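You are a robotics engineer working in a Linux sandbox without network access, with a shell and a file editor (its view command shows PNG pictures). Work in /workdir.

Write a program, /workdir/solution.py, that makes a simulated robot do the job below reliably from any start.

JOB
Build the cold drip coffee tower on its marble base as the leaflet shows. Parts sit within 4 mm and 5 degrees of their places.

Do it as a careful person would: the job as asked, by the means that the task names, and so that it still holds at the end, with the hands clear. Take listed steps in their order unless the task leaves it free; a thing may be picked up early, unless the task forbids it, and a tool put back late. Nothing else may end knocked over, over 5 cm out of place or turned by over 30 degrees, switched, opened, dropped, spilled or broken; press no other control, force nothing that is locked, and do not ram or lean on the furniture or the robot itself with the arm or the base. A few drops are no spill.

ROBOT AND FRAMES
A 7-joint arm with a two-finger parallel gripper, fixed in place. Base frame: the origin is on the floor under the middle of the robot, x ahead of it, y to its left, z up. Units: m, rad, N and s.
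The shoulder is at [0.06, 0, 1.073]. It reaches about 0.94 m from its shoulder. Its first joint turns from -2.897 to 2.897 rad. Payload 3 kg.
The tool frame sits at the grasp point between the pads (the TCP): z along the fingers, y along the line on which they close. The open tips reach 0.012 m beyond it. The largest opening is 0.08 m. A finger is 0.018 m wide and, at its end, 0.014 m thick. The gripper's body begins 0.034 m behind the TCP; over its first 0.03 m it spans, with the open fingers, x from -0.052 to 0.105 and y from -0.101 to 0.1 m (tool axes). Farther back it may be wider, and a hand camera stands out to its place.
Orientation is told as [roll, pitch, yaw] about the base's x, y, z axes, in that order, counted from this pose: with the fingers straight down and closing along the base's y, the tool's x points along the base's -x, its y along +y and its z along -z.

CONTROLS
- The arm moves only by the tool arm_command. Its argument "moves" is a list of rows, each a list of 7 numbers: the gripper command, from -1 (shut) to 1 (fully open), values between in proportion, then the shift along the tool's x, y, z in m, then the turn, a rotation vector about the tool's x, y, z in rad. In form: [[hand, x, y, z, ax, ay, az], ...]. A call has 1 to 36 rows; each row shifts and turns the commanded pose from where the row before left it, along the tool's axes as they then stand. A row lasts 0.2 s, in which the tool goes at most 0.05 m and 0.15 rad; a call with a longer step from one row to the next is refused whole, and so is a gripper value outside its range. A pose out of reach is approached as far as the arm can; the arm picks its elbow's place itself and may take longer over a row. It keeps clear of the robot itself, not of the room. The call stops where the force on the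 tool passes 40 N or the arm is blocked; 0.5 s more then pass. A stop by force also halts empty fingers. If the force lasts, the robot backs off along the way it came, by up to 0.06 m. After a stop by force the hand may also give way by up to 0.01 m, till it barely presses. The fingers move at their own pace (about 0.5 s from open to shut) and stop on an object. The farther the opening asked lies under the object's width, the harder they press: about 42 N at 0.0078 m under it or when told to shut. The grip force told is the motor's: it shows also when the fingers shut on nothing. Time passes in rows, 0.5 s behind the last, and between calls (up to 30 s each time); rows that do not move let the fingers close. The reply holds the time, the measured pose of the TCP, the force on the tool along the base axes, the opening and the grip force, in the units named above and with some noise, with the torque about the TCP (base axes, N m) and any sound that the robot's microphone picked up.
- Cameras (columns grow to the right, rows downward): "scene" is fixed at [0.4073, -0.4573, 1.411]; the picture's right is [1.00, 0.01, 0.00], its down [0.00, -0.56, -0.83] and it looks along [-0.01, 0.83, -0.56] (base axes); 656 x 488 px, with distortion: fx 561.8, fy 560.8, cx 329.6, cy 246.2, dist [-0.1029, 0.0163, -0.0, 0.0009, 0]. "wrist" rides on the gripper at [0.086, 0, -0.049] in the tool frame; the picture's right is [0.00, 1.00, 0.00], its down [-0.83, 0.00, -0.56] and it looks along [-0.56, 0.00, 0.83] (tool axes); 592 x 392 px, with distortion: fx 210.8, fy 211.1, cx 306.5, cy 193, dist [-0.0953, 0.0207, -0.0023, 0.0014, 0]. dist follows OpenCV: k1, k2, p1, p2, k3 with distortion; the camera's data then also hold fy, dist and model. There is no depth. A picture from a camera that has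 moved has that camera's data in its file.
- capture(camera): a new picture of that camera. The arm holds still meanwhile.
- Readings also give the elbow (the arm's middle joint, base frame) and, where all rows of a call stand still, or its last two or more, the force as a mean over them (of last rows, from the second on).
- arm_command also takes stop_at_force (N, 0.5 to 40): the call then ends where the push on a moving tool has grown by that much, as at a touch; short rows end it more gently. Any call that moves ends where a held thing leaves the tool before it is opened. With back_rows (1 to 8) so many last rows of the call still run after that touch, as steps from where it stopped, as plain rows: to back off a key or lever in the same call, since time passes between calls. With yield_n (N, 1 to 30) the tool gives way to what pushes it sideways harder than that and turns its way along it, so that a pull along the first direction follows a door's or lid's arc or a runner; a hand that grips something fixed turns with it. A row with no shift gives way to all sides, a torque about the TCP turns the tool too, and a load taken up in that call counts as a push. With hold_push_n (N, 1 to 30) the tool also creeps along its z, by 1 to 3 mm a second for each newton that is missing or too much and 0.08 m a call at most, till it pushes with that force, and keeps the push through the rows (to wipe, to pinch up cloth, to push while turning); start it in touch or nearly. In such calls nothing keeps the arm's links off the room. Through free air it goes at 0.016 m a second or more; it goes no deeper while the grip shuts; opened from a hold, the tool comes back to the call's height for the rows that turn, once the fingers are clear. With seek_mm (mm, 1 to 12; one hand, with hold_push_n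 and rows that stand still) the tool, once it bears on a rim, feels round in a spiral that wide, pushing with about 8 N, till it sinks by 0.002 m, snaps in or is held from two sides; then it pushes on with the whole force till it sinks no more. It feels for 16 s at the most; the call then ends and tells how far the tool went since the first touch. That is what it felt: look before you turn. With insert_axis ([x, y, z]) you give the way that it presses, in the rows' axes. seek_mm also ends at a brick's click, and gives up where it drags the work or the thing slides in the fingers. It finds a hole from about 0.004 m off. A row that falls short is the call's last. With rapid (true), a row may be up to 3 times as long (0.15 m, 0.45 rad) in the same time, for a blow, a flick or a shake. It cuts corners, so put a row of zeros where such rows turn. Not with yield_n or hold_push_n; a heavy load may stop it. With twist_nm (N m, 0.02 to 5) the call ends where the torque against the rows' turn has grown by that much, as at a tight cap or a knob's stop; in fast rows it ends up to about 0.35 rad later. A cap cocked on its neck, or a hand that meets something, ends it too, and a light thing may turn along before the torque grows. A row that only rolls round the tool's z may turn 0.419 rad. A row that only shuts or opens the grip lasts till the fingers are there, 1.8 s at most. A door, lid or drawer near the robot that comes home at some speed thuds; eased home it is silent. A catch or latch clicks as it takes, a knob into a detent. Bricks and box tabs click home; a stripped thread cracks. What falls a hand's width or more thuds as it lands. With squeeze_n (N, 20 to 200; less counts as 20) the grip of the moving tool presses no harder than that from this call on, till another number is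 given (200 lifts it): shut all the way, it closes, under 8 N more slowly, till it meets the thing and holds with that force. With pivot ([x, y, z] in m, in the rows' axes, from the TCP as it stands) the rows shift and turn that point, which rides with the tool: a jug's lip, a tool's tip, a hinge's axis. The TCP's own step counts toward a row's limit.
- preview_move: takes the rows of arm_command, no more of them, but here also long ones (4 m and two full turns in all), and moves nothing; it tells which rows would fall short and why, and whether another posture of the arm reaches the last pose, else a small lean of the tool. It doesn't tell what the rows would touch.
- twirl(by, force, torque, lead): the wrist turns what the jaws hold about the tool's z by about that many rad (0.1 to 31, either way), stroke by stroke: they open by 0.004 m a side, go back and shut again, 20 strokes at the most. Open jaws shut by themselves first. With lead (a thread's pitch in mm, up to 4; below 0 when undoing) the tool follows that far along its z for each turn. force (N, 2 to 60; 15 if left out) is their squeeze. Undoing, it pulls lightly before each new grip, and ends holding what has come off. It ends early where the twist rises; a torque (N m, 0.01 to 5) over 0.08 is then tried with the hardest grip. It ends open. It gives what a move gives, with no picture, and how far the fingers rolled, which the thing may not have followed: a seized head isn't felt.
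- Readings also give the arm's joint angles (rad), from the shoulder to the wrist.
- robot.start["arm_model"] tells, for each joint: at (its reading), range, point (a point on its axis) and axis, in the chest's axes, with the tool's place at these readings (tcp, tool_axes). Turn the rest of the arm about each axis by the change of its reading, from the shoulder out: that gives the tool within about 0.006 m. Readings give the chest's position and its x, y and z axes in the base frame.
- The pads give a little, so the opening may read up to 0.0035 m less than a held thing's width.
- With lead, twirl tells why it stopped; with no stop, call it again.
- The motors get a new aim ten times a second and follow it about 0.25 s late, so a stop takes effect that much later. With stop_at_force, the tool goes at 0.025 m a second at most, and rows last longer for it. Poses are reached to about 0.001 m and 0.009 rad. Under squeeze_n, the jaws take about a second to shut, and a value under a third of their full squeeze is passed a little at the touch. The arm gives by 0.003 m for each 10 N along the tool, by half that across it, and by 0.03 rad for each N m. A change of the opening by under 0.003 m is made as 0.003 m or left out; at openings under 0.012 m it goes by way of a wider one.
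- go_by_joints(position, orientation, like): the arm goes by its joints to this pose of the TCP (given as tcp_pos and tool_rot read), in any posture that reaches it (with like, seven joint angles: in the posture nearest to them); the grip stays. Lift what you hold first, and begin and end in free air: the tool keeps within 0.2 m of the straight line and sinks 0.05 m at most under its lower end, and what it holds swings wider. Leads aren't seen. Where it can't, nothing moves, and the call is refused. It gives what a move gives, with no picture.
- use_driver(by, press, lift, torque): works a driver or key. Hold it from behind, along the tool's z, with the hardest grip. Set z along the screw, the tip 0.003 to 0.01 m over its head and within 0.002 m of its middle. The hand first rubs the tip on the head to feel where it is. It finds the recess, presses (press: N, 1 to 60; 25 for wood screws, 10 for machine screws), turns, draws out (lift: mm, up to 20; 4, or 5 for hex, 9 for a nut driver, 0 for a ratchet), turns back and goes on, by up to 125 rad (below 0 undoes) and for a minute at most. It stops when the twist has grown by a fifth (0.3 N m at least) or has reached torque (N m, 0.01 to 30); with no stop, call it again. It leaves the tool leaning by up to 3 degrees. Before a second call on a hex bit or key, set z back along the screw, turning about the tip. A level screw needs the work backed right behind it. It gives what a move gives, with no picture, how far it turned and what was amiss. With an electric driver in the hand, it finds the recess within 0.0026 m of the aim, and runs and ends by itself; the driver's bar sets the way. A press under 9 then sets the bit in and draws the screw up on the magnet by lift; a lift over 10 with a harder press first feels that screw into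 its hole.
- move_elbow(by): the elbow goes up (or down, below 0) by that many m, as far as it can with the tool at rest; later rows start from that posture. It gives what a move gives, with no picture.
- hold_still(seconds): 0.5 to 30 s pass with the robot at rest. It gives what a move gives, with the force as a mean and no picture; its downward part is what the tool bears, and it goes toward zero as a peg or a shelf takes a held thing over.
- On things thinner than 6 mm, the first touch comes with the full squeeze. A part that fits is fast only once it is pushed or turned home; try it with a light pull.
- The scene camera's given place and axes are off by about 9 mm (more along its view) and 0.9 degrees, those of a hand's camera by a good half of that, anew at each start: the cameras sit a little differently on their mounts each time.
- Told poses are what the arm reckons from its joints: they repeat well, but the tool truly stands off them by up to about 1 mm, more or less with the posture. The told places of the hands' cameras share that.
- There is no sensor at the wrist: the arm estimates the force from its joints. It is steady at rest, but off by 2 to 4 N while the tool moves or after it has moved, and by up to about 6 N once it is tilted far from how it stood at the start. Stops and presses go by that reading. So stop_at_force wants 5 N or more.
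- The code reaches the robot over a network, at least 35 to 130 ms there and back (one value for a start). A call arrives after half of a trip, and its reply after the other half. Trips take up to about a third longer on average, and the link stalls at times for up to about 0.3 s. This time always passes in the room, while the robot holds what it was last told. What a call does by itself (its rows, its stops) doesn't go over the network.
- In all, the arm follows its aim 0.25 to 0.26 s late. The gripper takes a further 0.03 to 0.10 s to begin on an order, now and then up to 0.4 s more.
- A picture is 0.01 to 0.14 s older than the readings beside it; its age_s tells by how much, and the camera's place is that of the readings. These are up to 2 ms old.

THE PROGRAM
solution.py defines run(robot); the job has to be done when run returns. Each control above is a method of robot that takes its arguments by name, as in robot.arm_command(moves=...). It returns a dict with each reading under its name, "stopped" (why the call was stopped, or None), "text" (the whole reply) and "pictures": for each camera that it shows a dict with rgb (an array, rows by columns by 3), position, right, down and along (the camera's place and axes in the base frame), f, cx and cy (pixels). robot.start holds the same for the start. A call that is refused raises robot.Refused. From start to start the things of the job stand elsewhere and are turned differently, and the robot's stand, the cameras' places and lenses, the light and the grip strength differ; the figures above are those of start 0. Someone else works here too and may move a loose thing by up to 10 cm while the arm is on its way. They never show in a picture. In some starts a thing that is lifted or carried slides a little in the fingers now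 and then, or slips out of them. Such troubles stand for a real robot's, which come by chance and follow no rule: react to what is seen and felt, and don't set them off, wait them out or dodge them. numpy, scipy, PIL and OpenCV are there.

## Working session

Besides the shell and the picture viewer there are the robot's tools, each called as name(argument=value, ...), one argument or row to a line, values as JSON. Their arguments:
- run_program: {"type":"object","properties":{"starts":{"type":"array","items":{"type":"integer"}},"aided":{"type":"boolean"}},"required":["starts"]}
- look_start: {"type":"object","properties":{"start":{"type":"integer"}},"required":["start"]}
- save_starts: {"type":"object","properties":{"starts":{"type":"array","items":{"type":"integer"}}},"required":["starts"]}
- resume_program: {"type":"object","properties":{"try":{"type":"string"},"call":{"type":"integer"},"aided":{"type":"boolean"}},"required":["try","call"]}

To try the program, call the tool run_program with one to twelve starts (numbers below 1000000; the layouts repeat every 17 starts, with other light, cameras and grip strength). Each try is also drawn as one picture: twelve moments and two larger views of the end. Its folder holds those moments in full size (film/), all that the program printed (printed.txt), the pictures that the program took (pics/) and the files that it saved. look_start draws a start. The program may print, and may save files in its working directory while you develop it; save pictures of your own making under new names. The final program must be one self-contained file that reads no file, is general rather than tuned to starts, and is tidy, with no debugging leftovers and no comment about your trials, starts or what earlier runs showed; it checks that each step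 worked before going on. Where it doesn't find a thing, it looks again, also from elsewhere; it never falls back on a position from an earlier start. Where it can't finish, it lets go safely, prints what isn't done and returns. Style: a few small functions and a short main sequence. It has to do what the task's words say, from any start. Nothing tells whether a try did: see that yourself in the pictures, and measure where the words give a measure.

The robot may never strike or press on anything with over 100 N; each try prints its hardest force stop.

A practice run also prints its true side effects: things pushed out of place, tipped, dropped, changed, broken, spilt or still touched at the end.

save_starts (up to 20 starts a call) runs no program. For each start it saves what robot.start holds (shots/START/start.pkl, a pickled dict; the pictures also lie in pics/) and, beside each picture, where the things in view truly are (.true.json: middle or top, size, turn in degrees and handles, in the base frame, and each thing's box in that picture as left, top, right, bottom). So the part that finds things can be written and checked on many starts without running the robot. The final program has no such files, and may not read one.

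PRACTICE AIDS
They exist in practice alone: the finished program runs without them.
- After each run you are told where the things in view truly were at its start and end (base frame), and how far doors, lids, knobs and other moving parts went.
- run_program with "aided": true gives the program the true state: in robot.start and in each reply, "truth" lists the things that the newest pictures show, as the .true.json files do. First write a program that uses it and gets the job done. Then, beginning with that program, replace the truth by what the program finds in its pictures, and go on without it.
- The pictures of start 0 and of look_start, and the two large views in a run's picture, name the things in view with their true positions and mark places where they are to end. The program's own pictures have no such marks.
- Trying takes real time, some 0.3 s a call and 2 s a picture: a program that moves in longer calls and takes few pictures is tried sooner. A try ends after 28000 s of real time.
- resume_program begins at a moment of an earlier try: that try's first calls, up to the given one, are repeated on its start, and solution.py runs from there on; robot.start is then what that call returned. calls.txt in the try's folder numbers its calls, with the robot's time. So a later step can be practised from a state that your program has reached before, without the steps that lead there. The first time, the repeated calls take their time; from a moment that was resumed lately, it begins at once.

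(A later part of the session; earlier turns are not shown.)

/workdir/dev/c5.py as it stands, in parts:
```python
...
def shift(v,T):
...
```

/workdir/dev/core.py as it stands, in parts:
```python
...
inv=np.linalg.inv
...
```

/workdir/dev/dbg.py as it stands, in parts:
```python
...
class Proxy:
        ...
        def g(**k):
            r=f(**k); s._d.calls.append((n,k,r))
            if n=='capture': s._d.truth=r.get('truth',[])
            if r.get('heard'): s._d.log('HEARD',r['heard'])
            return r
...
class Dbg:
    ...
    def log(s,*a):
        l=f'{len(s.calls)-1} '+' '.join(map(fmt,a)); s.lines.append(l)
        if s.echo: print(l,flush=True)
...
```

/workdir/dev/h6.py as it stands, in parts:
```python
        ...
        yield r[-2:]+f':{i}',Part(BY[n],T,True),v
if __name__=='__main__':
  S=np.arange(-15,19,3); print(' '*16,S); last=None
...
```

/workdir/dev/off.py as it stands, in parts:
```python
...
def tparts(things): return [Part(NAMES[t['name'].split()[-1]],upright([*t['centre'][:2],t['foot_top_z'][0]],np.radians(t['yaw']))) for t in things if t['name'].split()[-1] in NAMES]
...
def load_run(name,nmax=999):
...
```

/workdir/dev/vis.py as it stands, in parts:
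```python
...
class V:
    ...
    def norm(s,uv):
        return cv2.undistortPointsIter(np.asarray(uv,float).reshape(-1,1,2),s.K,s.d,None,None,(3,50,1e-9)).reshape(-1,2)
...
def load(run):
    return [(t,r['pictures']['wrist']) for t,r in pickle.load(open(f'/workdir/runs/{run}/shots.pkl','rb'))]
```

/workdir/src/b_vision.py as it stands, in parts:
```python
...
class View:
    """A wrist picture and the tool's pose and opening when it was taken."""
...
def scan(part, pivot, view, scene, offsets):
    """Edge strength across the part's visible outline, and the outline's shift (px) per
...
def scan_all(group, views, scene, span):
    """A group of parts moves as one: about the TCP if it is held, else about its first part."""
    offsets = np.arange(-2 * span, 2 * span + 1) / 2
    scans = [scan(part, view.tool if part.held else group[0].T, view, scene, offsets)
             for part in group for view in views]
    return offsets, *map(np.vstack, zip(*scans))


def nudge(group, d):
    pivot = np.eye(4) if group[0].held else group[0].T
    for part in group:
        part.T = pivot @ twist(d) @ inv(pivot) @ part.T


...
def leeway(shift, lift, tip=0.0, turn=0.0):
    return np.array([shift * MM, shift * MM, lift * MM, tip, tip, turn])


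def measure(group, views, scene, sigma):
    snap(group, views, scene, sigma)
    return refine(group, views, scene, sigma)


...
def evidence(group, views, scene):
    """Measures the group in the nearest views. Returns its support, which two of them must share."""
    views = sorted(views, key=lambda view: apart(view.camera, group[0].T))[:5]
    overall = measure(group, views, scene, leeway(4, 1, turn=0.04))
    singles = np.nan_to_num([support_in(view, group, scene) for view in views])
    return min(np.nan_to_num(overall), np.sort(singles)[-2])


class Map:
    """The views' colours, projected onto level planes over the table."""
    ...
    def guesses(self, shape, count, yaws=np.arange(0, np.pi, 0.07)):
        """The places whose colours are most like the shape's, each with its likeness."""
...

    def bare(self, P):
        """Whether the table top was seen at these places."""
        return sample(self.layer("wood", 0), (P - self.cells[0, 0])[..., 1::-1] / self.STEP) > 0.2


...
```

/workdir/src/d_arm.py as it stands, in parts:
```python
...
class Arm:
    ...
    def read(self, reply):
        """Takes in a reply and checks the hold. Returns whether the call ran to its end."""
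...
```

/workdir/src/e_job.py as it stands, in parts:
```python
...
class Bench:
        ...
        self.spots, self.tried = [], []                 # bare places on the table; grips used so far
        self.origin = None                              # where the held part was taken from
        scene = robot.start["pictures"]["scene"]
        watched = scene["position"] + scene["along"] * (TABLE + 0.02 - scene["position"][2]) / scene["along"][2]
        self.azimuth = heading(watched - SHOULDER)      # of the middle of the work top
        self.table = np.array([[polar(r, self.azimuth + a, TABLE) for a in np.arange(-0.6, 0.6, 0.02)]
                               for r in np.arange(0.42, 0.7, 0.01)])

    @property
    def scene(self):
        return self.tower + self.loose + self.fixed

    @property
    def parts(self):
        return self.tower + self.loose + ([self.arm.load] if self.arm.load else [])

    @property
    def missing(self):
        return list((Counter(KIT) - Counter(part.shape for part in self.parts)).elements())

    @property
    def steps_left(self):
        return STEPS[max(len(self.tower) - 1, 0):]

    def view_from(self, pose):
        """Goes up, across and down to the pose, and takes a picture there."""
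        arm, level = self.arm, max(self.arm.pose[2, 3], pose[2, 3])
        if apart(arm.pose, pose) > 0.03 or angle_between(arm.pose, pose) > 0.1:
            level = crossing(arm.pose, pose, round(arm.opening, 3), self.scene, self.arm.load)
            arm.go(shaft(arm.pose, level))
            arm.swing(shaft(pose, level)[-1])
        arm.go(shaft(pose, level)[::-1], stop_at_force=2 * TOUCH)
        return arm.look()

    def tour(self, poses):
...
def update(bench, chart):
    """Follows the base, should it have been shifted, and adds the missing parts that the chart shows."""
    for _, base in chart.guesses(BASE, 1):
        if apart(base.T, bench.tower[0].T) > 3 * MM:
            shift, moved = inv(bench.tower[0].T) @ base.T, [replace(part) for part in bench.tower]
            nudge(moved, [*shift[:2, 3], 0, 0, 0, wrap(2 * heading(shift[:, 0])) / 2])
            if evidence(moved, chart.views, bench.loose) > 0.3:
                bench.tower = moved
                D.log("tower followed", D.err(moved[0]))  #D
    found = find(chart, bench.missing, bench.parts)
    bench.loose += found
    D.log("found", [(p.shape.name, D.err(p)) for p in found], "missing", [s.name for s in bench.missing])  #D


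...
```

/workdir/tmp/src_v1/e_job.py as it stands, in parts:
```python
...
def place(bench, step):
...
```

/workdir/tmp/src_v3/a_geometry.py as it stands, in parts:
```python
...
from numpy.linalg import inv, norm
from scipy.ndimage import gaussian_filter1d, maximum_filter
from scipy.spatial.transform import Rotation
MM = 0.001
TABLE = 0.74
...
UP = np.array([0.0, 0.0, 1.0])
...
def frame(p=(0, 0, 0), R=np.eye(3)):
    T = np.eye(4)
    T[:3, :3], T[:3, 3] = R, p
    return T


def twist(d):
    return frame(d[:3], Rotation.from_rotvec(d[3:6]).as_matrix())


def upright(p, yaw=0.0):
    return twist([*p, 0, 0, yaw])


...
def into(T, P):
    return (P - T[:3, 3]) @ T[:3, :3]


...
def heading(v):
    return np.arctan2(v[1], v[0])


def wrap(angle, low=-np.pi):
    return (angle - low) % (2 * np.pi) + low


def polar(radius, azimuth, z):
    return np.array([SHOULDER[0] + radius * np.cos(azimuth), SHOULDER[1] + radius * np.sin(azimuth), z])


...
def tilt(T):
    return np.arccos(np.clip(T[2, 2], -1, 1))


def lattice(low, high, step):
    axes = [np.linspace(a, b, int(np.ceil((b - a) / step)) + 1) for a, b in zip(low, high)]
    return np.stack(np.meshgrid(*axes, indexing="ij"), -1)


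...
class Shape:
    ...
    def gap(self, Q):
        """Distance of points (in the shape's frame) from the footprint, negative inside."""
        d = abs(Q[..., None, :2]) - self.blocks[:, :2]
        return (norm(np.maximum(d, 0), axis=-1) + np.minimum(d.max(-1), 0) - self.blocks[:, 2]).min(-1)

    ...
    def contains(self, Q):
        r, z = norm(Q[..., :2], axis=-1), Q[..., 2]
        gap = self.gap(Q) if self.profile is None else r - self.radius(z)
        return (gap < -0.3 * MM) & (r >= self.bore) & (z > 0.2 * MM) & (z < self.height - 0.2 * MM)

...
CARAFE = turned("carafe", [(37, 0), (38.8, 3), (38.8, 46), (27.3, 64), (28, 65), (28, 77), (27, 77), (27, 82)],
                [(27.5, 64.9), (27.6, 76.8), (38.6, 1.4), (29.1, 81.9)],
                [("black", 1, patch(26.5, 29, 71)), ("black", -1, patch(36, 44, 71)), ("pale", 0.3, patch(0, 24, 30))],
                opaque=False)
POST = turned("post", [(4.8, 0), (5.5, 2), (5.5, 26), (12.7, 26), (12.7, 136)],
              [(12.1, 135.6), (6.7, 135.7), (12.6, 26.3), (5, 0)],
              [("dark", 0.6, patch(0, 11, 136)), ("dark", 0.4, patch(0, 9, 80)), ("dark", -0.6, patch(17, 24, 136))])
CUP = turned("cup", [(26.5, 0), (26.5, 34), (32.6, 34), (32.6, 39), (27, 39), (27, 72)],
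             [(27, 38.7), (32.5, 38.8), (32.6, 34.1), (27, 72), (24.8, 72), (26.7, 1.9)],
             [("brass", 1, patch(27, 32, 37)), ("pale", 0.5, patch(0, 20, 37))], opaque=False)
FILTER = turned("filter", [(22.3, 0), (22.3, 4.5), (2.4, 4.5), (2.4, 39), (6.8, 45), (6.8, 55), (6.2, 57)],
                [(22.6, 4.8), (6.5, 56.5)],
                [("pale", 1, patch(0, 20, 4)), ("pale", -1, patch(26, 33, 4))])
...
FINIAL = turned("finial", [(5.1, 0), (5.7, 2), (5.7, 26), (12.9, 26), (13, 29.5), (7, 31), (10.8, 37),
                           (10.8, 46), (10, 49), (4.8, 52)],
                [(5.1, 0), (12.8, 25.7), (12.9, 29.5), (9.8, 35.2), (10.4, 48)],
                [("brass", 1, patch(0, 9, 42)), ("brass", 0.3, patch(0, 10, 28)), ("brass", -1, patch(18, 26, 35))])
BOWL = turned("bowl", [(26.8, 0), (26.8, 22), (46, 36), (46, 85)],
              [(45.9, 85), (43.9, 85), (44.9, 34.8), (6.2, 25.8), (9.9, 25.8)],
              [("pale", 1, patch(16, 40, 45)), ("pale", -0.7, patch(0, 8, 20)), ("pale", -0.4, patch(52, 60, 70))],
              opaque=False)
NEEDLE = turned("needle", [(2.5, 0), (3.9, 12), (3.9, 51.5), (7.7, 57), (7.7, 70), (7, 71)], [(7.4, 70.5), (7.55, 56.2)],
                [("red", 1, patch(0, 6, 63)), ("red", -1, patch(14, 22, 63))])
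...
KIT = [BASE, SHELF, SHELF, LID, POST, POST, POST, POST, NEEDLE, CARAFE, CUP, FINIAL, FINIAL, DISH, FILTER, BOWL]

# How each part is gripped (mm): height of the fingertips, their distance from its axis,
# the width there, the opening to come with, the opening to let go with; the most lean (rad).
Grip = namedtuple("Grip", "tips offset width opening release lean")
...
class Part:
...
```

View /workdir/tmp/l.png

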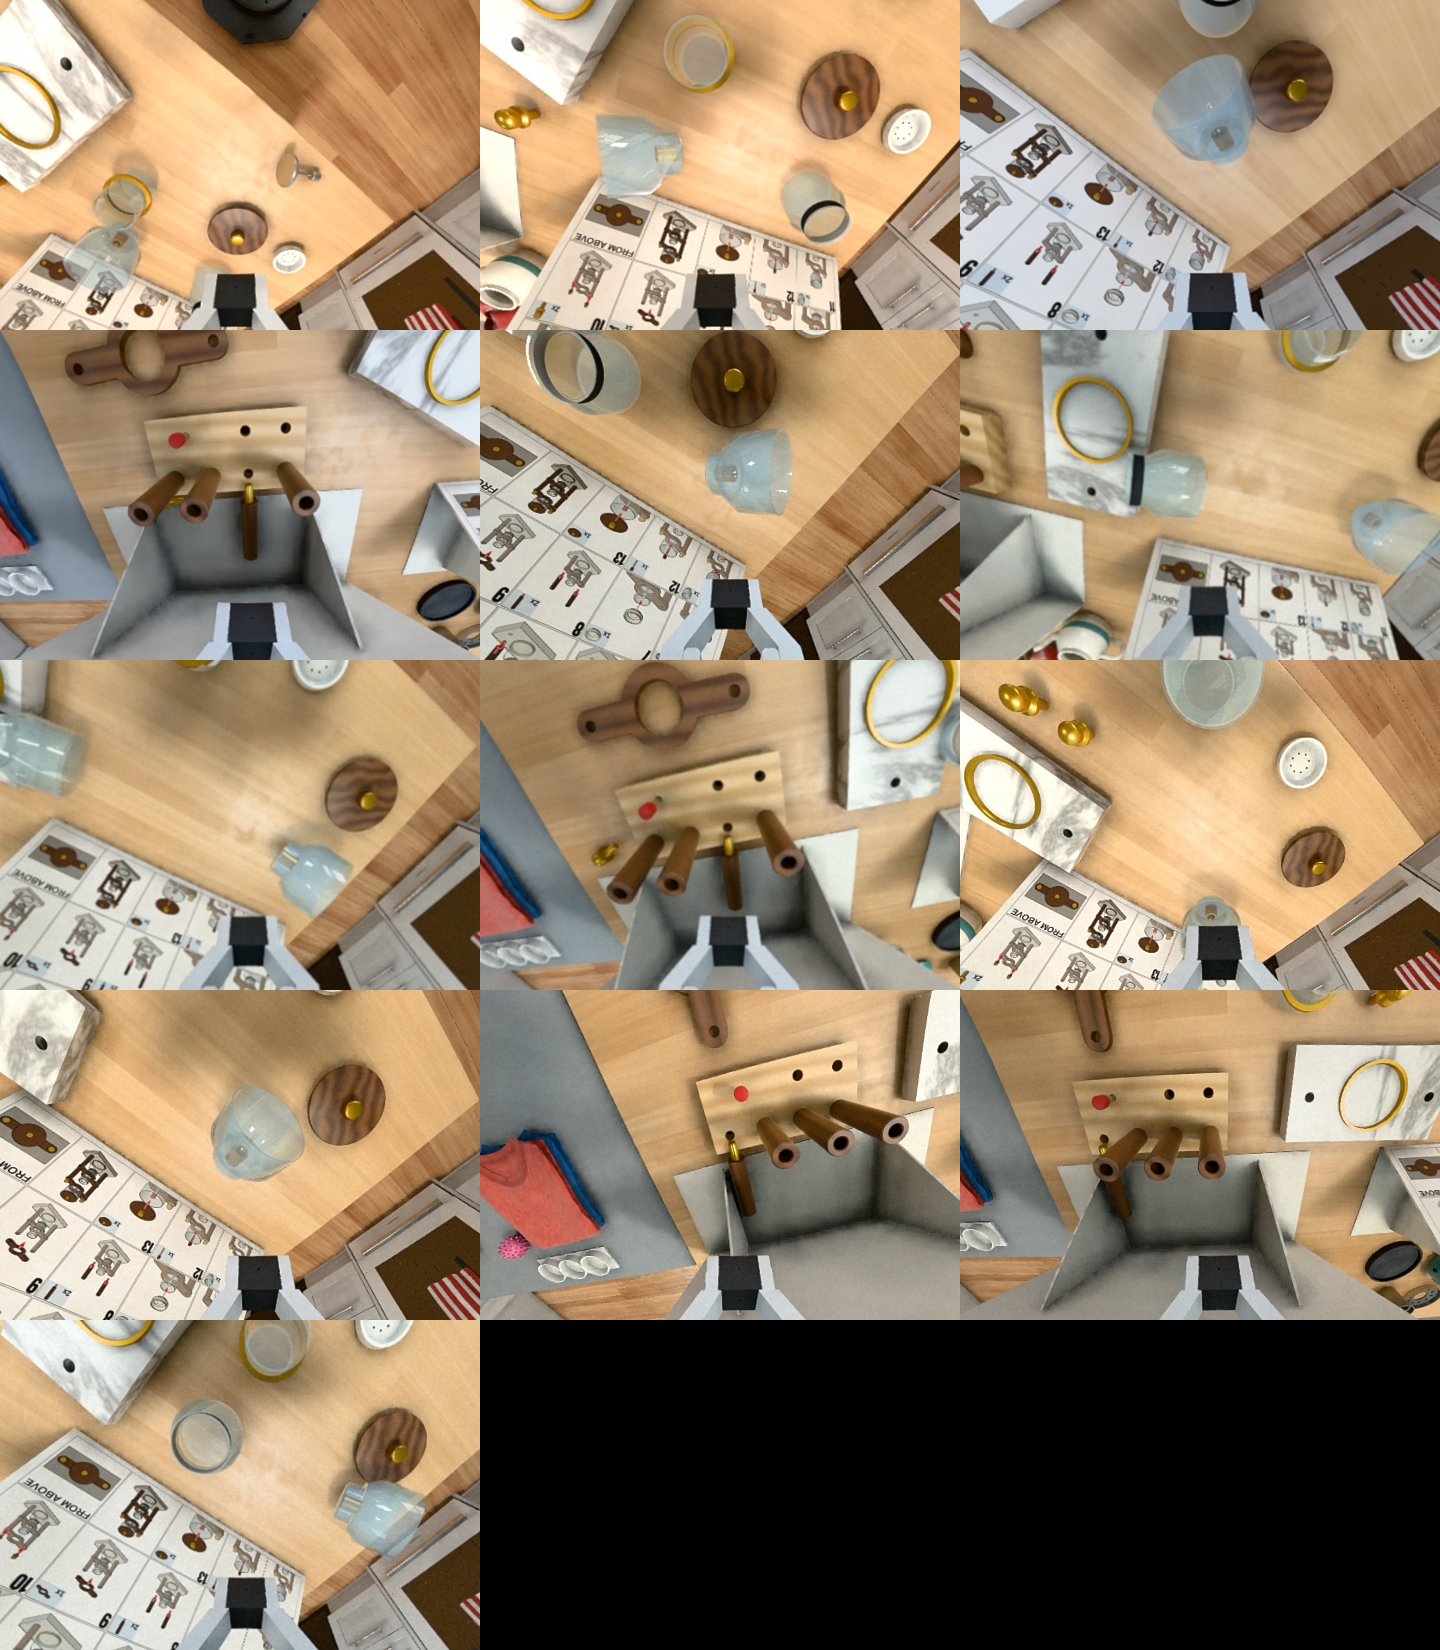

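```bash
cd /workdir; cp -r src tmp/src_v4; python3 - <<'E'
p='src/a_geometry.py'; s=open(p).read()
s=s.replace('''
# How each part is gripped''','''# The tilts (rad) at which a part comes to rest if it falls over.
TILTS = {CARAFE: [1.57], POST: [1.57], CUP: [1.39, 1.75], FILTER: [1.87], FINIAL: [1.7], BOWL: [1.08], NEEDLE: [1.49]}

# How each part is gripped''')
s=s.replace('''    @property
    def top(self):
        return self.T[2, 3] + self.shape.height
''','''    @property
    def middle(self):
        return self.T[:3, 3] + self.T[:3, 2] * self.shape.height / 2

    @property
    def fallen(self):
        return self.T[2, 2] < 0.7

    @property
    def top(self):
        return self.T[2, 3] + self.shape.height * max(self.T[2, 2], 0) + self.shape.blocks[0, 2] * self.fallen


def resting(shape, place, yaw, tip):
    """The pose of a round part on the table, with its middle over the place and tipped toward yaw."""
    T = upright([*place[:2], TABLE], yaw) @ twist([0, 0, 0, 0, tip, 0])
    lift = (shape.profile @ [np.sin(tip), -np.cos(tip)]).max()
    return frame(UP * lift - T[:3, 2] * [1, 1, 0] * shape.height / 2) @ T
''')
open(p,'w').write(s)
p='src/b_vision.py'; s=open(p).read()
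s=s.replace('''    """A group of parts moves as one: about the TCP if it is held, else about its first part."""
    offsets = np.arange(-2 * span, 2 * span + 1) / 2
    scans = [scan(part, view.tool if part.held else group[0].T, view, scene, offsets)''','''    """A group of parts moves as one: about the TCP if it is held, else about its first part's middle."""
    offsets = np.arange(-2 * span, 2 * span + 1) / 2
    scans = [scan(part, view.tool if part.held else frame(group[0].middle), view, scene, offsets)''')
s=s.replace("pivot = np.eye(4) if group[0].held else group[0].T","pivot = np.eye(4) if group[0].held else frame(group[0].middle)")
s=s.replace("overall = measure(group, views, scene, leeway(4, 1, turn=0.04))","overall = measure(group, views, scene, leeway(4, 2, 0.04, 0.1) if group[0].fallen else leeway(4, 1, 0, 0.04))")
s=s.replace('''    def bare(self, P):''','''    def fallen_guesses(self, shape, tip):
        """Poses, tipped this far, in which the shape would cover something that is not table."""
        lying = Part(shape, resting(shape, (0, 0), 0, tip))
        P = lattice((-0.09, -0.06, 0), (0.09, 0.06, 0.1), 2 * MM)
        away = distance_transform_edt(~shape.contains(into(lying.T, P + UP * TABLE)).any(2), 2 * MM)
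        P = P[:, :, 0] + UP * (lying.middle[2] - TABLE)
        shadow = replace(shape, profile=None, paint=[("wood", -1, P[away == 0]), ("wood", 1, P[abs(away - 0.01) < 0.005])])
        return [(likeness, Part(shape, resting(shape, spot.T[:3, 3], yaw, tip)))
                for yaw in np.arange(24) * np.pi / 12 for likeness, spot in self.guesses(shadow, 20, [yaw])]

    def bare(self, P):''')
open(p,'w').write(s)
p='src/a_geometry.py'; s=open(p).read()
s=s.replace("import gaussian_filter1d, maximum_filter","import distance_transform_edt, gaussian_filter1d, maximum_filter")
open(p,'w').write(s)
p='src/e_job.py'; s=open(p).read()
s=s.replace('''            shift, moved = inv(bench.tower[0].T) @ base.T, [replace(part) for part in bench.tower]
            nudge(moved, [*shift[:2, 3], 0, 0, 0, wrap(2 * heading(shift[:, 0])) / 2])
''','''            old, moved = bench.tower[0].T, [replace(part) for part in bench.tower]
            nudge(moved, [*(base.T - old)[:2, 3], 0, 0, 0, wrap(2 * heading((inv(old) @ base.T)[:, 0])) / 2])
''')
open(p,'w').write(s)
E
cat > dev/f0.py <<'E'
"""collect drop cases: (tag, shape name, views, truth, known parts)"""
from off import *
cases=[]
def add(name,job,V,a,shape):
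    vs=[v for i,v in V.items() if a<i<=a+19][:4]
    if len(vs)<2: return
    tr={(t['name'],tuple(round(x,2) for x in t['centre'])):t for v in vs for t in v.truth}
    cases.append((f'{name[-3:]}:{a}',shape,[(dict(v.lens,rgb=v.raw),v.tool,v.mount.copy()) for v in vs],list(tr.values()),job.azimuth))
for d in sorted(glob.glob('../runs/027_*')):
    name=d.split('/')[-1]; job,V,C=load_run(name)
    for l in open(d+'/log.txt'):
        w=l.split()
        if w[1]=='DROP': add(name,job,V,int(w[0]),w[2])
for r,a,nm in (('120',79,'carafe'),('122',80,'carafe'),('123',310,'filter'),('124',627,'finial'),('118',293,'filter')):
    job,V,C=load_run('024_start'+r); add(r,job,V,a,nm)
pickle.dump(cases,open('../tmp/drops.pkl','wb')); print(len(cases))
E
cat > dev/f1.py <<'E'
from off import *
BY={s.name:s for s in KIT}
def cases(names=None,only_fallen=True):
    for tag,nm,vs,tr,az in pickle.load(open('../tmp/drops.pkl','rb')):
        if names and nm not in names: continue
        same=[t for t in tr if t['name'].split()[-1]==nm.replace('filter','disc')]
        if not same: continue
        t=min(same,key=lambda t:norm(np.array(t['centre'][:2])-vs[0][1][:2,3])-(t['tilt']>30)*.03)
        if only_fallen and t['tilt']<30: continue
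        views=[]
        for p,tool,m in vs: v=View(p,tool,0.0,m); v.raw=p['rgb']; views.append(v)
        known=tparts([u for u in tr if u is not t and u['tilt']<10]); known=[k for k in known if k.shape in KIT]
        table=np.array([[polar(r,az+a,TABLE) for a in np.arange(-.6,.6,.02)] for r in np.arange(.42,.7,.01)])
        yield tag,BY[nm],Map(views,polar(.6,az,0),.66,table),t,known
if __name__=='__main__':
  for tag,shape,chart,t,known in cases(sys.argv[1:]):
    t0=time.time(); G=[g for tip in TILTS[shape] for g in chart.fallen_guesses(shape,tip)]
    G=[(l,p) for l,p in G if all(k.shape.gap(into(k.T,p.middle))>0 for k in known)]
    G.sort(key=lambda g:-g[0]); out=[]; t1=time.time()
    for rank,(l,p) in enumerate(G[:48]):
        d0=norm((p.middle-t['centre'])[:2])*1000; s=evidence([p],chart.views,known)
        out.append((s,l,rank,d0,norm(p.middle-t['centre'])*1000,np.degrees(tilt(p.T))-t['tilt'],np.degrees(heading(p.T[:,2]))))
    out.sort(reverse=True); f=lambda o:'s%.2f l%.2f #%d d0=%.0f d=%.1f t%.0f y%.0f'%o
    other=[o for o in out if abs(wrap(np.radians(o[6]-out[0][6])))>.4 and o[4]<30][:1]; far=[o for o in out if o[4]>30][:1]
    print(tag,shape.name,t['tilt'],len(G),'|',*map(f,out[:1]),'| alt',*map(f,other),'| far',*['%.2f l%.2f'%o[:2] for o in far],f'{t1-t0:.0f}+{time.time()-t1:.0f}s',flush=True)
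E
cd dev; export OMP_NUM_THREADS=1; timeout 300 python3 f0.py; timeout 560 python3 f1.py
```

```text
79
129:148 filter 107 239 | s0.14 l0.27 #36 d0=128 d=130.5 t1 y116 | alt | far 0.14 l0.27 0+2s
129:222 bowl 62 310 | s0.28 l0.45 #3 d0=5 d=0.4 t-0 y-29 | alt s0.12 l0.42 #10 d0=13 d=11.1 t2 y72 | far 0.15 l0.29 1+4s
129:296 finial 97 290 | s0.42 l0.69 #4 d0=3 d=0.3 t-1 y-52 | alt s0.23 l0.75 #2 d0=4 d=2.1 t-0 y144 | far 0.16 l0.50 0+3s
129:329 finial 97 234 | s0.43 l0.45 #35 d0=356 d=360.8 t-0 y-53 | alt s0.42 l0.65 #3 d0=5 d=0.9 t0 y-4 | far 0.43 l0.45 0+3s
130:222 bowl 62 250 | s0.35 l0.58 #0 d0=5 d=1.3 t0 y-62 | alt s0.10 l0.51 #13 d0=12 d=16.5 t2 y-175 | far 0.16 l0.23 1+4s
130:267 finial 97 168 | s0.47 l0.67 #1 d0=5 d=0.6 t1 y116 | alt s0.16 l0.58 #8 d0=1 d=11.6 t1 y-82 | far 0.19 l0.55 0+4s
130:300 finial 93 201 | s0.16 l0.39 #46 d0=313 d=315.0 t6 y140 | alt | far 0.16 l0.39 0+3s
131:220 bowl 62 330 | s0.28 l0.67 #0 d0=5 d=0.9 t-1 y132 | alt s0.11 l0.61 #4 d0=15 d=14.0 t-2 y1 | far 0.15 l0.22 1+4s
131:288 finial 97 277 | s0.43 l0.50 #3 d0=5 d=0.3 t-1 y-23 | alt s0.19 l0.48 #7 d0=6 d=6.0 t-2 y159 | far 0.24 l0.42 0+3s
132:84 carafe 72 247 | s0.19 l0.37 #30 d0=130 d=137.8 t18 y-44 | alt s0.11 l0.54 #3 d0=16 d=12.1 t21 y144 | far 0.19 l0.37 1+4s
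132:219 bowl 62 339 | s0.24 l0.72 #1 d0=2 d=0.8 t0 y138 | alt s0.11 l0.63 #11 d0=17 d=16.0 t-0 y-117 | far 0.14 l0.38 1+4s
132:293 finial 97 158 | s0.39 l0.69 #0 d0=2 d=1.3 t1 y87 | alt s0.22 l0.44 #25 d0=8 d=13.4 t1 y121 | far 0.19 l0.54 0+3s
132:332 finial 97 206 | s0.38 l0.71 #1 d0=4 d=0.3 t-4 y-23 | alt s0.19 l0.66 #4 d0=7 d=6.4 t0 y1 | far 0.17 l0.43 0+3s
133:81 carafe 174 276 | s0.17 l0.21 #47 d0=198 d=203.7 t-81 y-61 | alt s0.15 l0.47 #2 d0=1 d=4.5 t-84 y143 | far 0.17 l0.21 1+4s
133:186 bowl 62 307 | s0.35 l0.75 #2 d0=2 d=1.1 t0 y-131 | alt s0.12 l0.66 #16 d0=14 d=19.1 t1 y-45 | far 0.17 l0.23 1+3s
133:370 post 99 286 | s0.44 l0.31 #22 d0=282 d=286.2 t-11 y43 | alt | far 0.44 l0.31 1+3s
134:196 bowl 62 313 | s0.25 l0.40 #0 d0=3 d=1.9 t0 y156 | alt s0.17 l0.35 #3 d0=14 d=15.4 t-2 y11 | far 0.18 l0.20 1+4s
134:242 finial 97 186 | s0.40 l0.80 #0 d0=3 d=0.9 t0 y-59 | alt s0.18 l0.56 #10 d0=10 d=5.3 t0 y142 | far 0.18 l0.41 0+3s
134:276 finial 97 226 | s0.45 l0.81 #1 d0=2 d=1.2 t-0 y110 | alt s0.21 l0.72 #4 d0=3 d=2.0 t-1 y-59 | far 0.40 l0.72 0+3s
120:79 carafe 90 265 | s0.31 l0.64 #0 d0=2 d=0.9 t-1 y161 | alt s0.11 l0.56 #13 d0=9 d=5.8 t-1 y-106 | far 0.16 l0.27 1+5s
122:80 carafe 90 259 | s0.33 l0.59 #1 d0=3 d=0.9 t-0 y154 | alt s0.12 l0.55 #14 d0=13 d=12.9 t-2 y-9 | far 0.16 l0.29 1+4s
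123:310 filter 107 357 | s0.26 l0.39 #46 d0=307 d=308.1 t5 y-106 | alt s0.17 l0.42 #32 d0=15 d=13.3 t-2 y-177 | far 0.26 l0.39 0+3s
124:627 finial 97 337 | s0.52 l0.38 #29 d0=166 d=160.4 t-0 y102 | alt s0.21 l0.69 #5 d0=2 d=2.0 t-4 y-84 | far 0.52 l0.38 0+2s
```

```bash
cd /workdir && wc -l src/* && cat src/a_geometry.py
```

```text
  284 src/a_geometry.py
  312 src/b_vision.py
  247 src/c_planning.py
  105 src/d_arm.py
  352 src/e_job.py
 1300 total
"""Builds the cold drip coffee tower on its marble base.

The wrist camera finds each part by its colours and measures it by laying the part's
outline over the edges in the pictures. Grips and paths are chosen for clearance, and
each part is measured in the hand, set in by feel and looked at before the next one.
"""
from collections import Counter, namedtuple
from contextlib import suppress
from dataclasses import dataclass, replace
from functools import lru_cache
from itertools import combinations, product

import cv2
import numpy as np
from numpy.linalg import inv, norm
from scipy.ndimage import distance_transform_edt, gaussian_filter1d, maximum_filter
from scipy.spatial.transform import Rotation

MM = 0.001
TABLE = 0.74
SHOULDER = np.array([0.06, 0.0, 1.073])
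UP = np.array([0.0, 0.0, 1.0])


class Trouble(Exception):
    """A step did not go as planned."""


# ---------------------------------------------------------------- poses (4 x 4 matrices)

def frame(p=(0, 0, 0), R=np.eye(3)):
    T = np.eye(4)
    T[:3, :3], T[:3, 3] = R, p
    return T


def twist(d):
    return frame(d[:3], Rotation.from_rotvec(d[3:6]).as_matrix())


def upright(p, yaw=0.0):
    return twist([*p, 0, 0, yaw])


def tool_pose(p, yaw, lean=0.0, roll=0.0):
    """Fingers down, turned by yaw; a positive lean swings the tips forward."""
    return frame(p, Rotation.from_euler("xyz", [roll, -lean, yaw]).as_matrix() * [-1, 1, -1])


def out_of(T, P):
    return P @ T[:3, :3].T + T[:3, 3]


def into(T, P):
    return (P - T[:3, 3]) @ T[:3, :3]


def unit(v):
    return v / np.maximum(norm(v, axis=-1, keepdims=True), 1e-12)


def heading(v):
    return np.arctan2(v[1], v[0])


def wrap(angle, low=-np.pi):
    return (angle - low) % (2 * np.pi) + low


def polar(radius, azimuth, z):
    return np.array([SHOULDER[0] + radius * np.cos(azimuth), SHOULDER[1] + radius * np.sin(azimuth), z])


def apart(A, B):
    """Horizontal distance between two poses."""
    return norm(A[:2, 3] - B[:2, 3])


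def angle_between(A, B):
    return Rotation.from_matrix(A[:3, :3].T @ B[:3, :3]).magnitude()


def tilt(T):
    return np.arccos(np.clip(T[2, 2], -1, 1))


def lattice(low, high, step):
    axes = [np.linspace(a, b, int(np.ceil((b - a) / step)) + 1) for a, b in zip(low, high)]
    return np.stack(np.meshgrid(*axes, indexing="ij"), -1)


# ---------------------------------------------------------------- the kit (sizes in mm)

def circle(r, z, x=0):
    """Points and tangents of a level circle."""
    a = np.linspace(0, 2 * np.pi, int(np.clip(2 * r, 24, 64)), endpoint=False)
    return np.c_[(x + r * np.cos(a)) * MM, r * np.sin(a) * MM, z * MM + 0 * a, -np.sin(a), np.cos(a), 0 * a]


def lines(x, y, z):
    """Points and tangents of a level rectangle with these half sizes."""
    sides = [[a, s * y, z, 1e3, 0, 0] for s in (-1, 1) for a in np.arange(3 - x, x, 6)]
    ends = [[s * x, b, z, 0, 1e3, 0] for s in (-1, 1) for b in np.arange(3 - y, y, 6)]
    return np.array(sides + ends) * MM


def patch(inner, outer, z, x=0, y=0):
    """Points at height z whose distance from a rectangle (or a point) lies in this band."""
    P = lattice((-x - outer, -y - outer, z), (x + outer, y + outer, z), 2 + x / 20).reshape(-1, 3)
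    distance = norm(np.maximum(abs(P[:, :2]) - (x, y), 0), axis=1)
    return P[(distance >= inner) & (distance <= outer)] * MM


def strip(left, right, front, back):
    """Points on the table within these bounds, and their mirror images."""
    P = lattice((left, front, 0), (right, back, 0), 3).reshape(-1, 3) * MM
    return np.r_[P, P * [-1, 1, 1]]


@dataclass(eq=False)
class Shape:
    name: str
    height: float
    blocks: np.ndarray              # footprint, as rounded rectangles: half x, half y, radius
    edges: np.ndarray               # creases that show in pictures: points and tangents
    paint: list                     # what it looks like from above: colour, weight, points
    profile: np.ndarray = None      # (radius, height) from foot to top, for turned parts
    opaque: bool = True
    bore: float = 0.0

    def gap(self, Q):
        """Distance of points (in the shape's frame) from the footprint, negative inside."""
        d = abs(Q[..., None, :2]) - self.blocks[:, :2]
        return (norm(np.maximum(d, 0), axis=-1) + np.minimum(d.max(-1), 0) - self.blocks[:, 2]).min(-1)

    def radius(self, z):
        return np.interp(z, self.profile[:, 1], self.profile[:, 0])

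    def contains(self, Q):
        r, z = norm(Q[..., :2], axis=-1), Q[..., 2]
        gap = self.gap(Q) if self.profile is None else r - self.radius(z)
        return (gap < -0.3 * MM) & (r >= self.bore) & (z > 0.2 * MM) & (z < self.height - 0.2 * MM)

    def outline(self, eye):
        """The creases and, as seen from eye, the silhouette."""
        if self.profile is None:
            return self.edges
        z = np.arange(1.3 * MM, self.height, 2 * MM)
        r = self.radius(z)
        slope = (self.radius(z + 0.1 * MM) - r) / (0.1 * MM)
        cosine = (r - slope * (z - eye[2])) / max(norm(eye[:2]), 1e-6)
        z, r, slope, cosine = (np.tile(v[abs(cosine) < 0.97], 2) for v in (z, r, slope, cosine))
        a = heading(eye) + np.arccos(cosine) * np.repeat([1, -1], len(z) // 2)
        c, s = np.cos(a), np.sin(a)
        return np.r_[self.edges, np.c_[r * c, r * s, z, unit(np.c_[slope * c, slope * s, np.ones(len(z))])]]


def turned(name, profile, circles, paint, opaque=True):
    profile = np.array(profile) * MM
    return Shape(name, profile[-1, 1], np.array([[0, 0, profile[:, 0].max()]]),
                 np.vstack([circle(*c) for c in circles]), paint, profile, opaque)


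def flat(name, height, blocks, edges, paint, **more):
    return Shape(name, height * MM, np.array(blocks) * MM, np.vstack(edges), paint, **more)


def shelf_edges(z):
    ring, sides, ends = circle(43, z), lines(85, 17, z), np.r_[circle(17, z, 85), circle(17, z, -85)]
    return np.r_[circle(27.8, z), ring[abs(ring[:, 1]) > 19 * MM], ends[abs(ends[:, 0]) > 85 * MM],
                 sides[(abs(sides[:, 0]) > 42 * MM) & (sides[:, 3] > 0)]]


BASE = flat("base", 30, [(110, 60, 0)],
            [lines(110, 60, 30), circle(40.5, 36), circle(45, 36), circle(6.05, 30, 85), circle(6.05, 30, -85)],
            [("pale", 1, patch(0, 5, 30, 100, 50)), ("pale", -1, patch(12, 25, 30, 110, 60)),
             ("pale", -0.3, patch(41, 45, 36))])
SHELF = flat("shelf", 12, [(0, 0, 43), (85, 0, 17)],
             [shelf_edges(12), shelf_edges(0), circle(6.1, 12, 85), circle(6.1, 12, -85)],
             [("dark", 0.5, patch(30, 41, 10)), ("dark", 1, patch(0, 12, 10, 85)),
              ("dark", -0.5, patch(0, 20, 6)), ("dark", -0.5, patch(26, 32, 6, 85))], bore=27.8 * MM)
RACK = flat("rack", 28, [(100, 50, 0)], [lines(100, 50, 28)], [])
PLATE = flat("card's foot", 2, [(210, 92, 0)], [lines(210, 92, 2)],
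             [("pale", 0.3, strip(0, 200, -85, -30)), ("wood", -1, strip(0, 208, -90, -60)),
              ("wood", 0.5, strip(0, 208, -116, -96)), ("wood", 0.4, strip(214, 230, -90, -30)),
              ("wood", -0.4, strip(190, 206, -90, -30))])
BOARD = flat("card", 297, [(210, 4, 0)], [[e for e in lines(210, 297, 0)[:, [0, 2, 1, 3, 5, 4]] if e[2] > 0]], [])
PROPS = flat("card's props", 218, [(128, 30, 0)], [np.zeros((0, 6))], [], opaque=False)
OVERHANG = flat("card's top edge", 260, [(210, 4, 0)], [np.zeros((0, 6))], [], opaque=False)
CARAFE = turned("carafe", [(37, 0), (38.8, 3), (38.8, 46), (27.3, 64), (28, 65), (28, 77), (27, 77), (27, 82)],
                [(27.5, 64.9), (27.6, 76.8), (38.6, 1.4), (29.1, 81.9)],
                [("black", 1, patch(26.5, 29, 71)), ("black", -1, patch(36, 44, 71)), ("pale", 0.3, patch(0, 24, 30))],
                opaque=False)
POST = turned("post", [(4.8, 0), (5.5, 2), (5.5, 26), (12.7, 26), (12.7, 136)],
              [(12.1, 135.6), (6.7, 135.7), (12.6, 26.3), (5, 0)],
              [("dark", 0.6, patch(0, 11, 136)), ("dark", 0.4, patch(0, 9, 80)), ("dark", -0.6, patch(17, 24, 136))])
CUP = turned("cup", [(26.5, 0), (26.5, 34), (32.6, 34), (32.6, 39), (27, 39), (27, 72)],
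             [(27, 38.7), (32.5, 38.8), (32.6, 34.1), (27, 72), (24.8, 72), (26.7, 1.9)],
             [("brass", 1, patch(27, 32, 37)), ("pale", 0.5, patch(0, 20, 37))], opaque=False)
FILTER = turned("filter", [(22.3, 0), (22.3, 4.5), (2.4, 4.5), (2.4, 39), (6.8, 45), (6.8, 55), (6.2, 57)],
                [(22.6, 4.8), (6.5, 56.5)],
                [("pale", 1, patch(0, 20, 4)), ("pale", -1, patch(26, 33, 4))])
DISH = turned("dish", [(23, 0), (23, 6), (28, 6), (28, 18)], [(28, 18), (24.8, 18), (27.9, 6.8)],
              [("pale", 1, patch(0, 26, 14)), ("pale", -1, patch(34, 41, 14))])
FINIAL = turned("finial", [(5.1, 0), (5.7, 2), (5.7, 26), (12.9, 26), (13, 29.5), (7, 31), (10.8, 37),
                           (10.8, 46), (10, 49), (4.8, 52)],
                [(5.1, 0), (12.8, 25.7), (12.9, 29.5), (9.8, 35.2), (10.4, 48)],
                [("brass", 1, patch(0, 9, 42)), ("brass", 0.3, patch(0, 10, 28)), ("brass", -1, patch(18, 26, 35))])
BOWL = turned("bowl", [(26.8, 0), (26.8, 22), (46, 36), (46, 85)],
              [(45.9, 85), (43.9, 85), (44.9, 34.8), (6.2, 25.8), (9.9, 25.8)],
              [("pale", 1, patch(16, 40, 45)), ("pale", -0.7, patch(0, 8, 20)), ("pale", -0.4, patch(52, 60, 70))],
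              opaque=False)
NEEDLE = turned("needle", [(2.5, 0), (3.9, 12), (3.9, 51.5), (7.7, 57), (7.7, 70), (7, 71)], [(7.4, 70.5), (7.55, 56.2)],
                [("red", 1, patch(0, 6, 63)), ("red", -1, patch(14, 22, 63))])
LID = turned("lid", [(42, 0), (42, 7), (47.7, 7), (47.7, 13), (11, 14), (11, 29), (9, 32)],
             [(47.6, 7.6), (47.6, 12.8), (10.2, 30.2)],
             [("dark", 1, patch(18, 45, 13)), ("dark", -1, patch(54, 62, 8)), ("brass", 0.3, patch(0, 9, 26))])
KIT = [BASE, SHELF, SHELF, LID, POST, POST, POST, POST, NEEDLE, CARAFE, CUP, FINIAL, FINIAL, DISH, FILTER, BOWL]
# The tilts (rad) at which a part comes to rest if it falls over.
TILTS = {CARAFE: [1.57], POST: [1.57], CUP: [1.39, 1.75], FILTER: [1.87], FINIAL: [1.7], BOWL: [1.08], NEEDLE: [1.49]}

# How each part is gripped (mm): height of the fingertips, their distance from its axis,
# the width there, the opening to come with, the opening to let go with; the most lean (rad).
Grip = namedtuple("Grip", "tips offset width opening release lean")
GRIPS = {CARAFE: Grip(65, 0, 56, 76, 70, 0.45), POST: Grip(111, 0, 26, 37, 37, 0.6),
         SHELF: Grip(1.5, 35.2, 15, 32, 28, 0.3), CUP: Grip(49, 0, 54, 72, 68, 0.45),
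         FILTER: Grip(49, 0, 13.5, 30, 16, 0.15), DISH: Grip(7.5, 0, 56, 72, 68, 0.45),
         FINIAL: Grip(32, 0, 21, 38, 36, 0.6), BOWL: Grip(62, 43.2, 4, 26, 22, 0.45),
         NEEDLE: Grip(55, 0, 16, 32, 26, 0.3), LID: Grip(16.5, 0, 22, 40, 40, 0.45)}

# The leaflet's steps, numbered from 1 (0 is the base): the steps a part rests on, the place
# of its foot on them (mm), how deep it goes in, and the step whose hole it must find as well.
Step = namedtuple("Step", "shape on x z depth below", defaults=[[]])
STEPS = [Step(CARAFE, [0], 0, 30, 6), Step(POST, [0], 85, 4, 26), Step(POST, [0], -85, 4, 26),
         Step(SHELF, [2, 3], 0, 136, 0), Step(CUP, [4], 0, -22, 34), Step(FILTER, [5], 0, 4, 68),
         Step(DISH, [5], 0, 65.5, 6), Step(POST, [4], 85, -14, 26, [2]), Step(POST, [4], -85, -14, 26, [3]),
         Step(SHELF, [8, 9], 0, 136, 0), Step(FINIAL, [10], 85, -14, 26, [8]), Step(FINIAL, [10], -85, -14, 26, [9]),
         Step(BOWL, [10], 0, -10, 22), Step(NEEDLE, [13], 0, 4, 22), Step(LID, [13], 0, 78, 7)]


@dataclass(eq=False)
class Part:
    shape: Shape
    T: np.ndarray               # pose of the middle of its foot; in the tool frame while it is held
    held: bool = False

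    def pose(self, tool):
        return tool @ self.T if self.held else self.T

    @property
    def middle(self):
        return self.T[:3, 3] + self.T[:3, 2] * self.shape.height / 2

    @property
    def fallen(self):
        return self.T[2, 2] < 0.7

    @property
    def top(self):
        return self.T[2, 3] + self.shape.height * max(self.T[2, 2], 0) + self.shape.blocks[0, 2] * self.fallen


def resting(shape, place, yaw, tip):
    """The pose of a round part on the table, with its middle over the place and tipped toward yaw."""
    T = upright([*place[:2], TABLE], yaw) @ twist([0, 0, 0, 0, tip, 0])
    lift = (shape.profile @ [np.sin(tip), -np.cos(tip)]).max()
    return frame(UP * lift - T[:3, 2] * [1, 1, 0] * shape.height / 2) @ T


def hand_boxes(opening):
    """Corner pairs, in the tool frame, of the fingers (first six), the body and the camera."""
    w = opening / 2 / MM
    finger = np.array([[(-9, w, -4), (9, w + 14.5, 12)], [(-10, w + 3, -17), (10, w + 23, -4)],
                       [(-11, w + 8, -34), (11, w + 30, -17)]])
    body = [[(-21, -101, -60), (21, 101, -34)], [(-26, -103, -114), (26, 103, -60)],
            [(-33, -98, -156), (33, 98, -114)], [(-45, -32, -160), (45, 32, -110)],
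            [(-53, -17, -84), (-21, 17, -45)], [(26, -8, -102), (80, 8, -68)], [(76, -15, -87), (109, 15, -48)]]
    return np.r_[finger, np.sort(finger * [1, -1, 1], axis=1), body] * MM


def seat(step, tower):
    """Where the step's part belongs, given the parts already in the tower."""
    feet = [out_of(tower[i].T, np.array([step.x, 0, step.z]) * MM) for i in step.on]
    return upright(np.mean(feet, 0), heading(feet[0] - feet[-1]))
```

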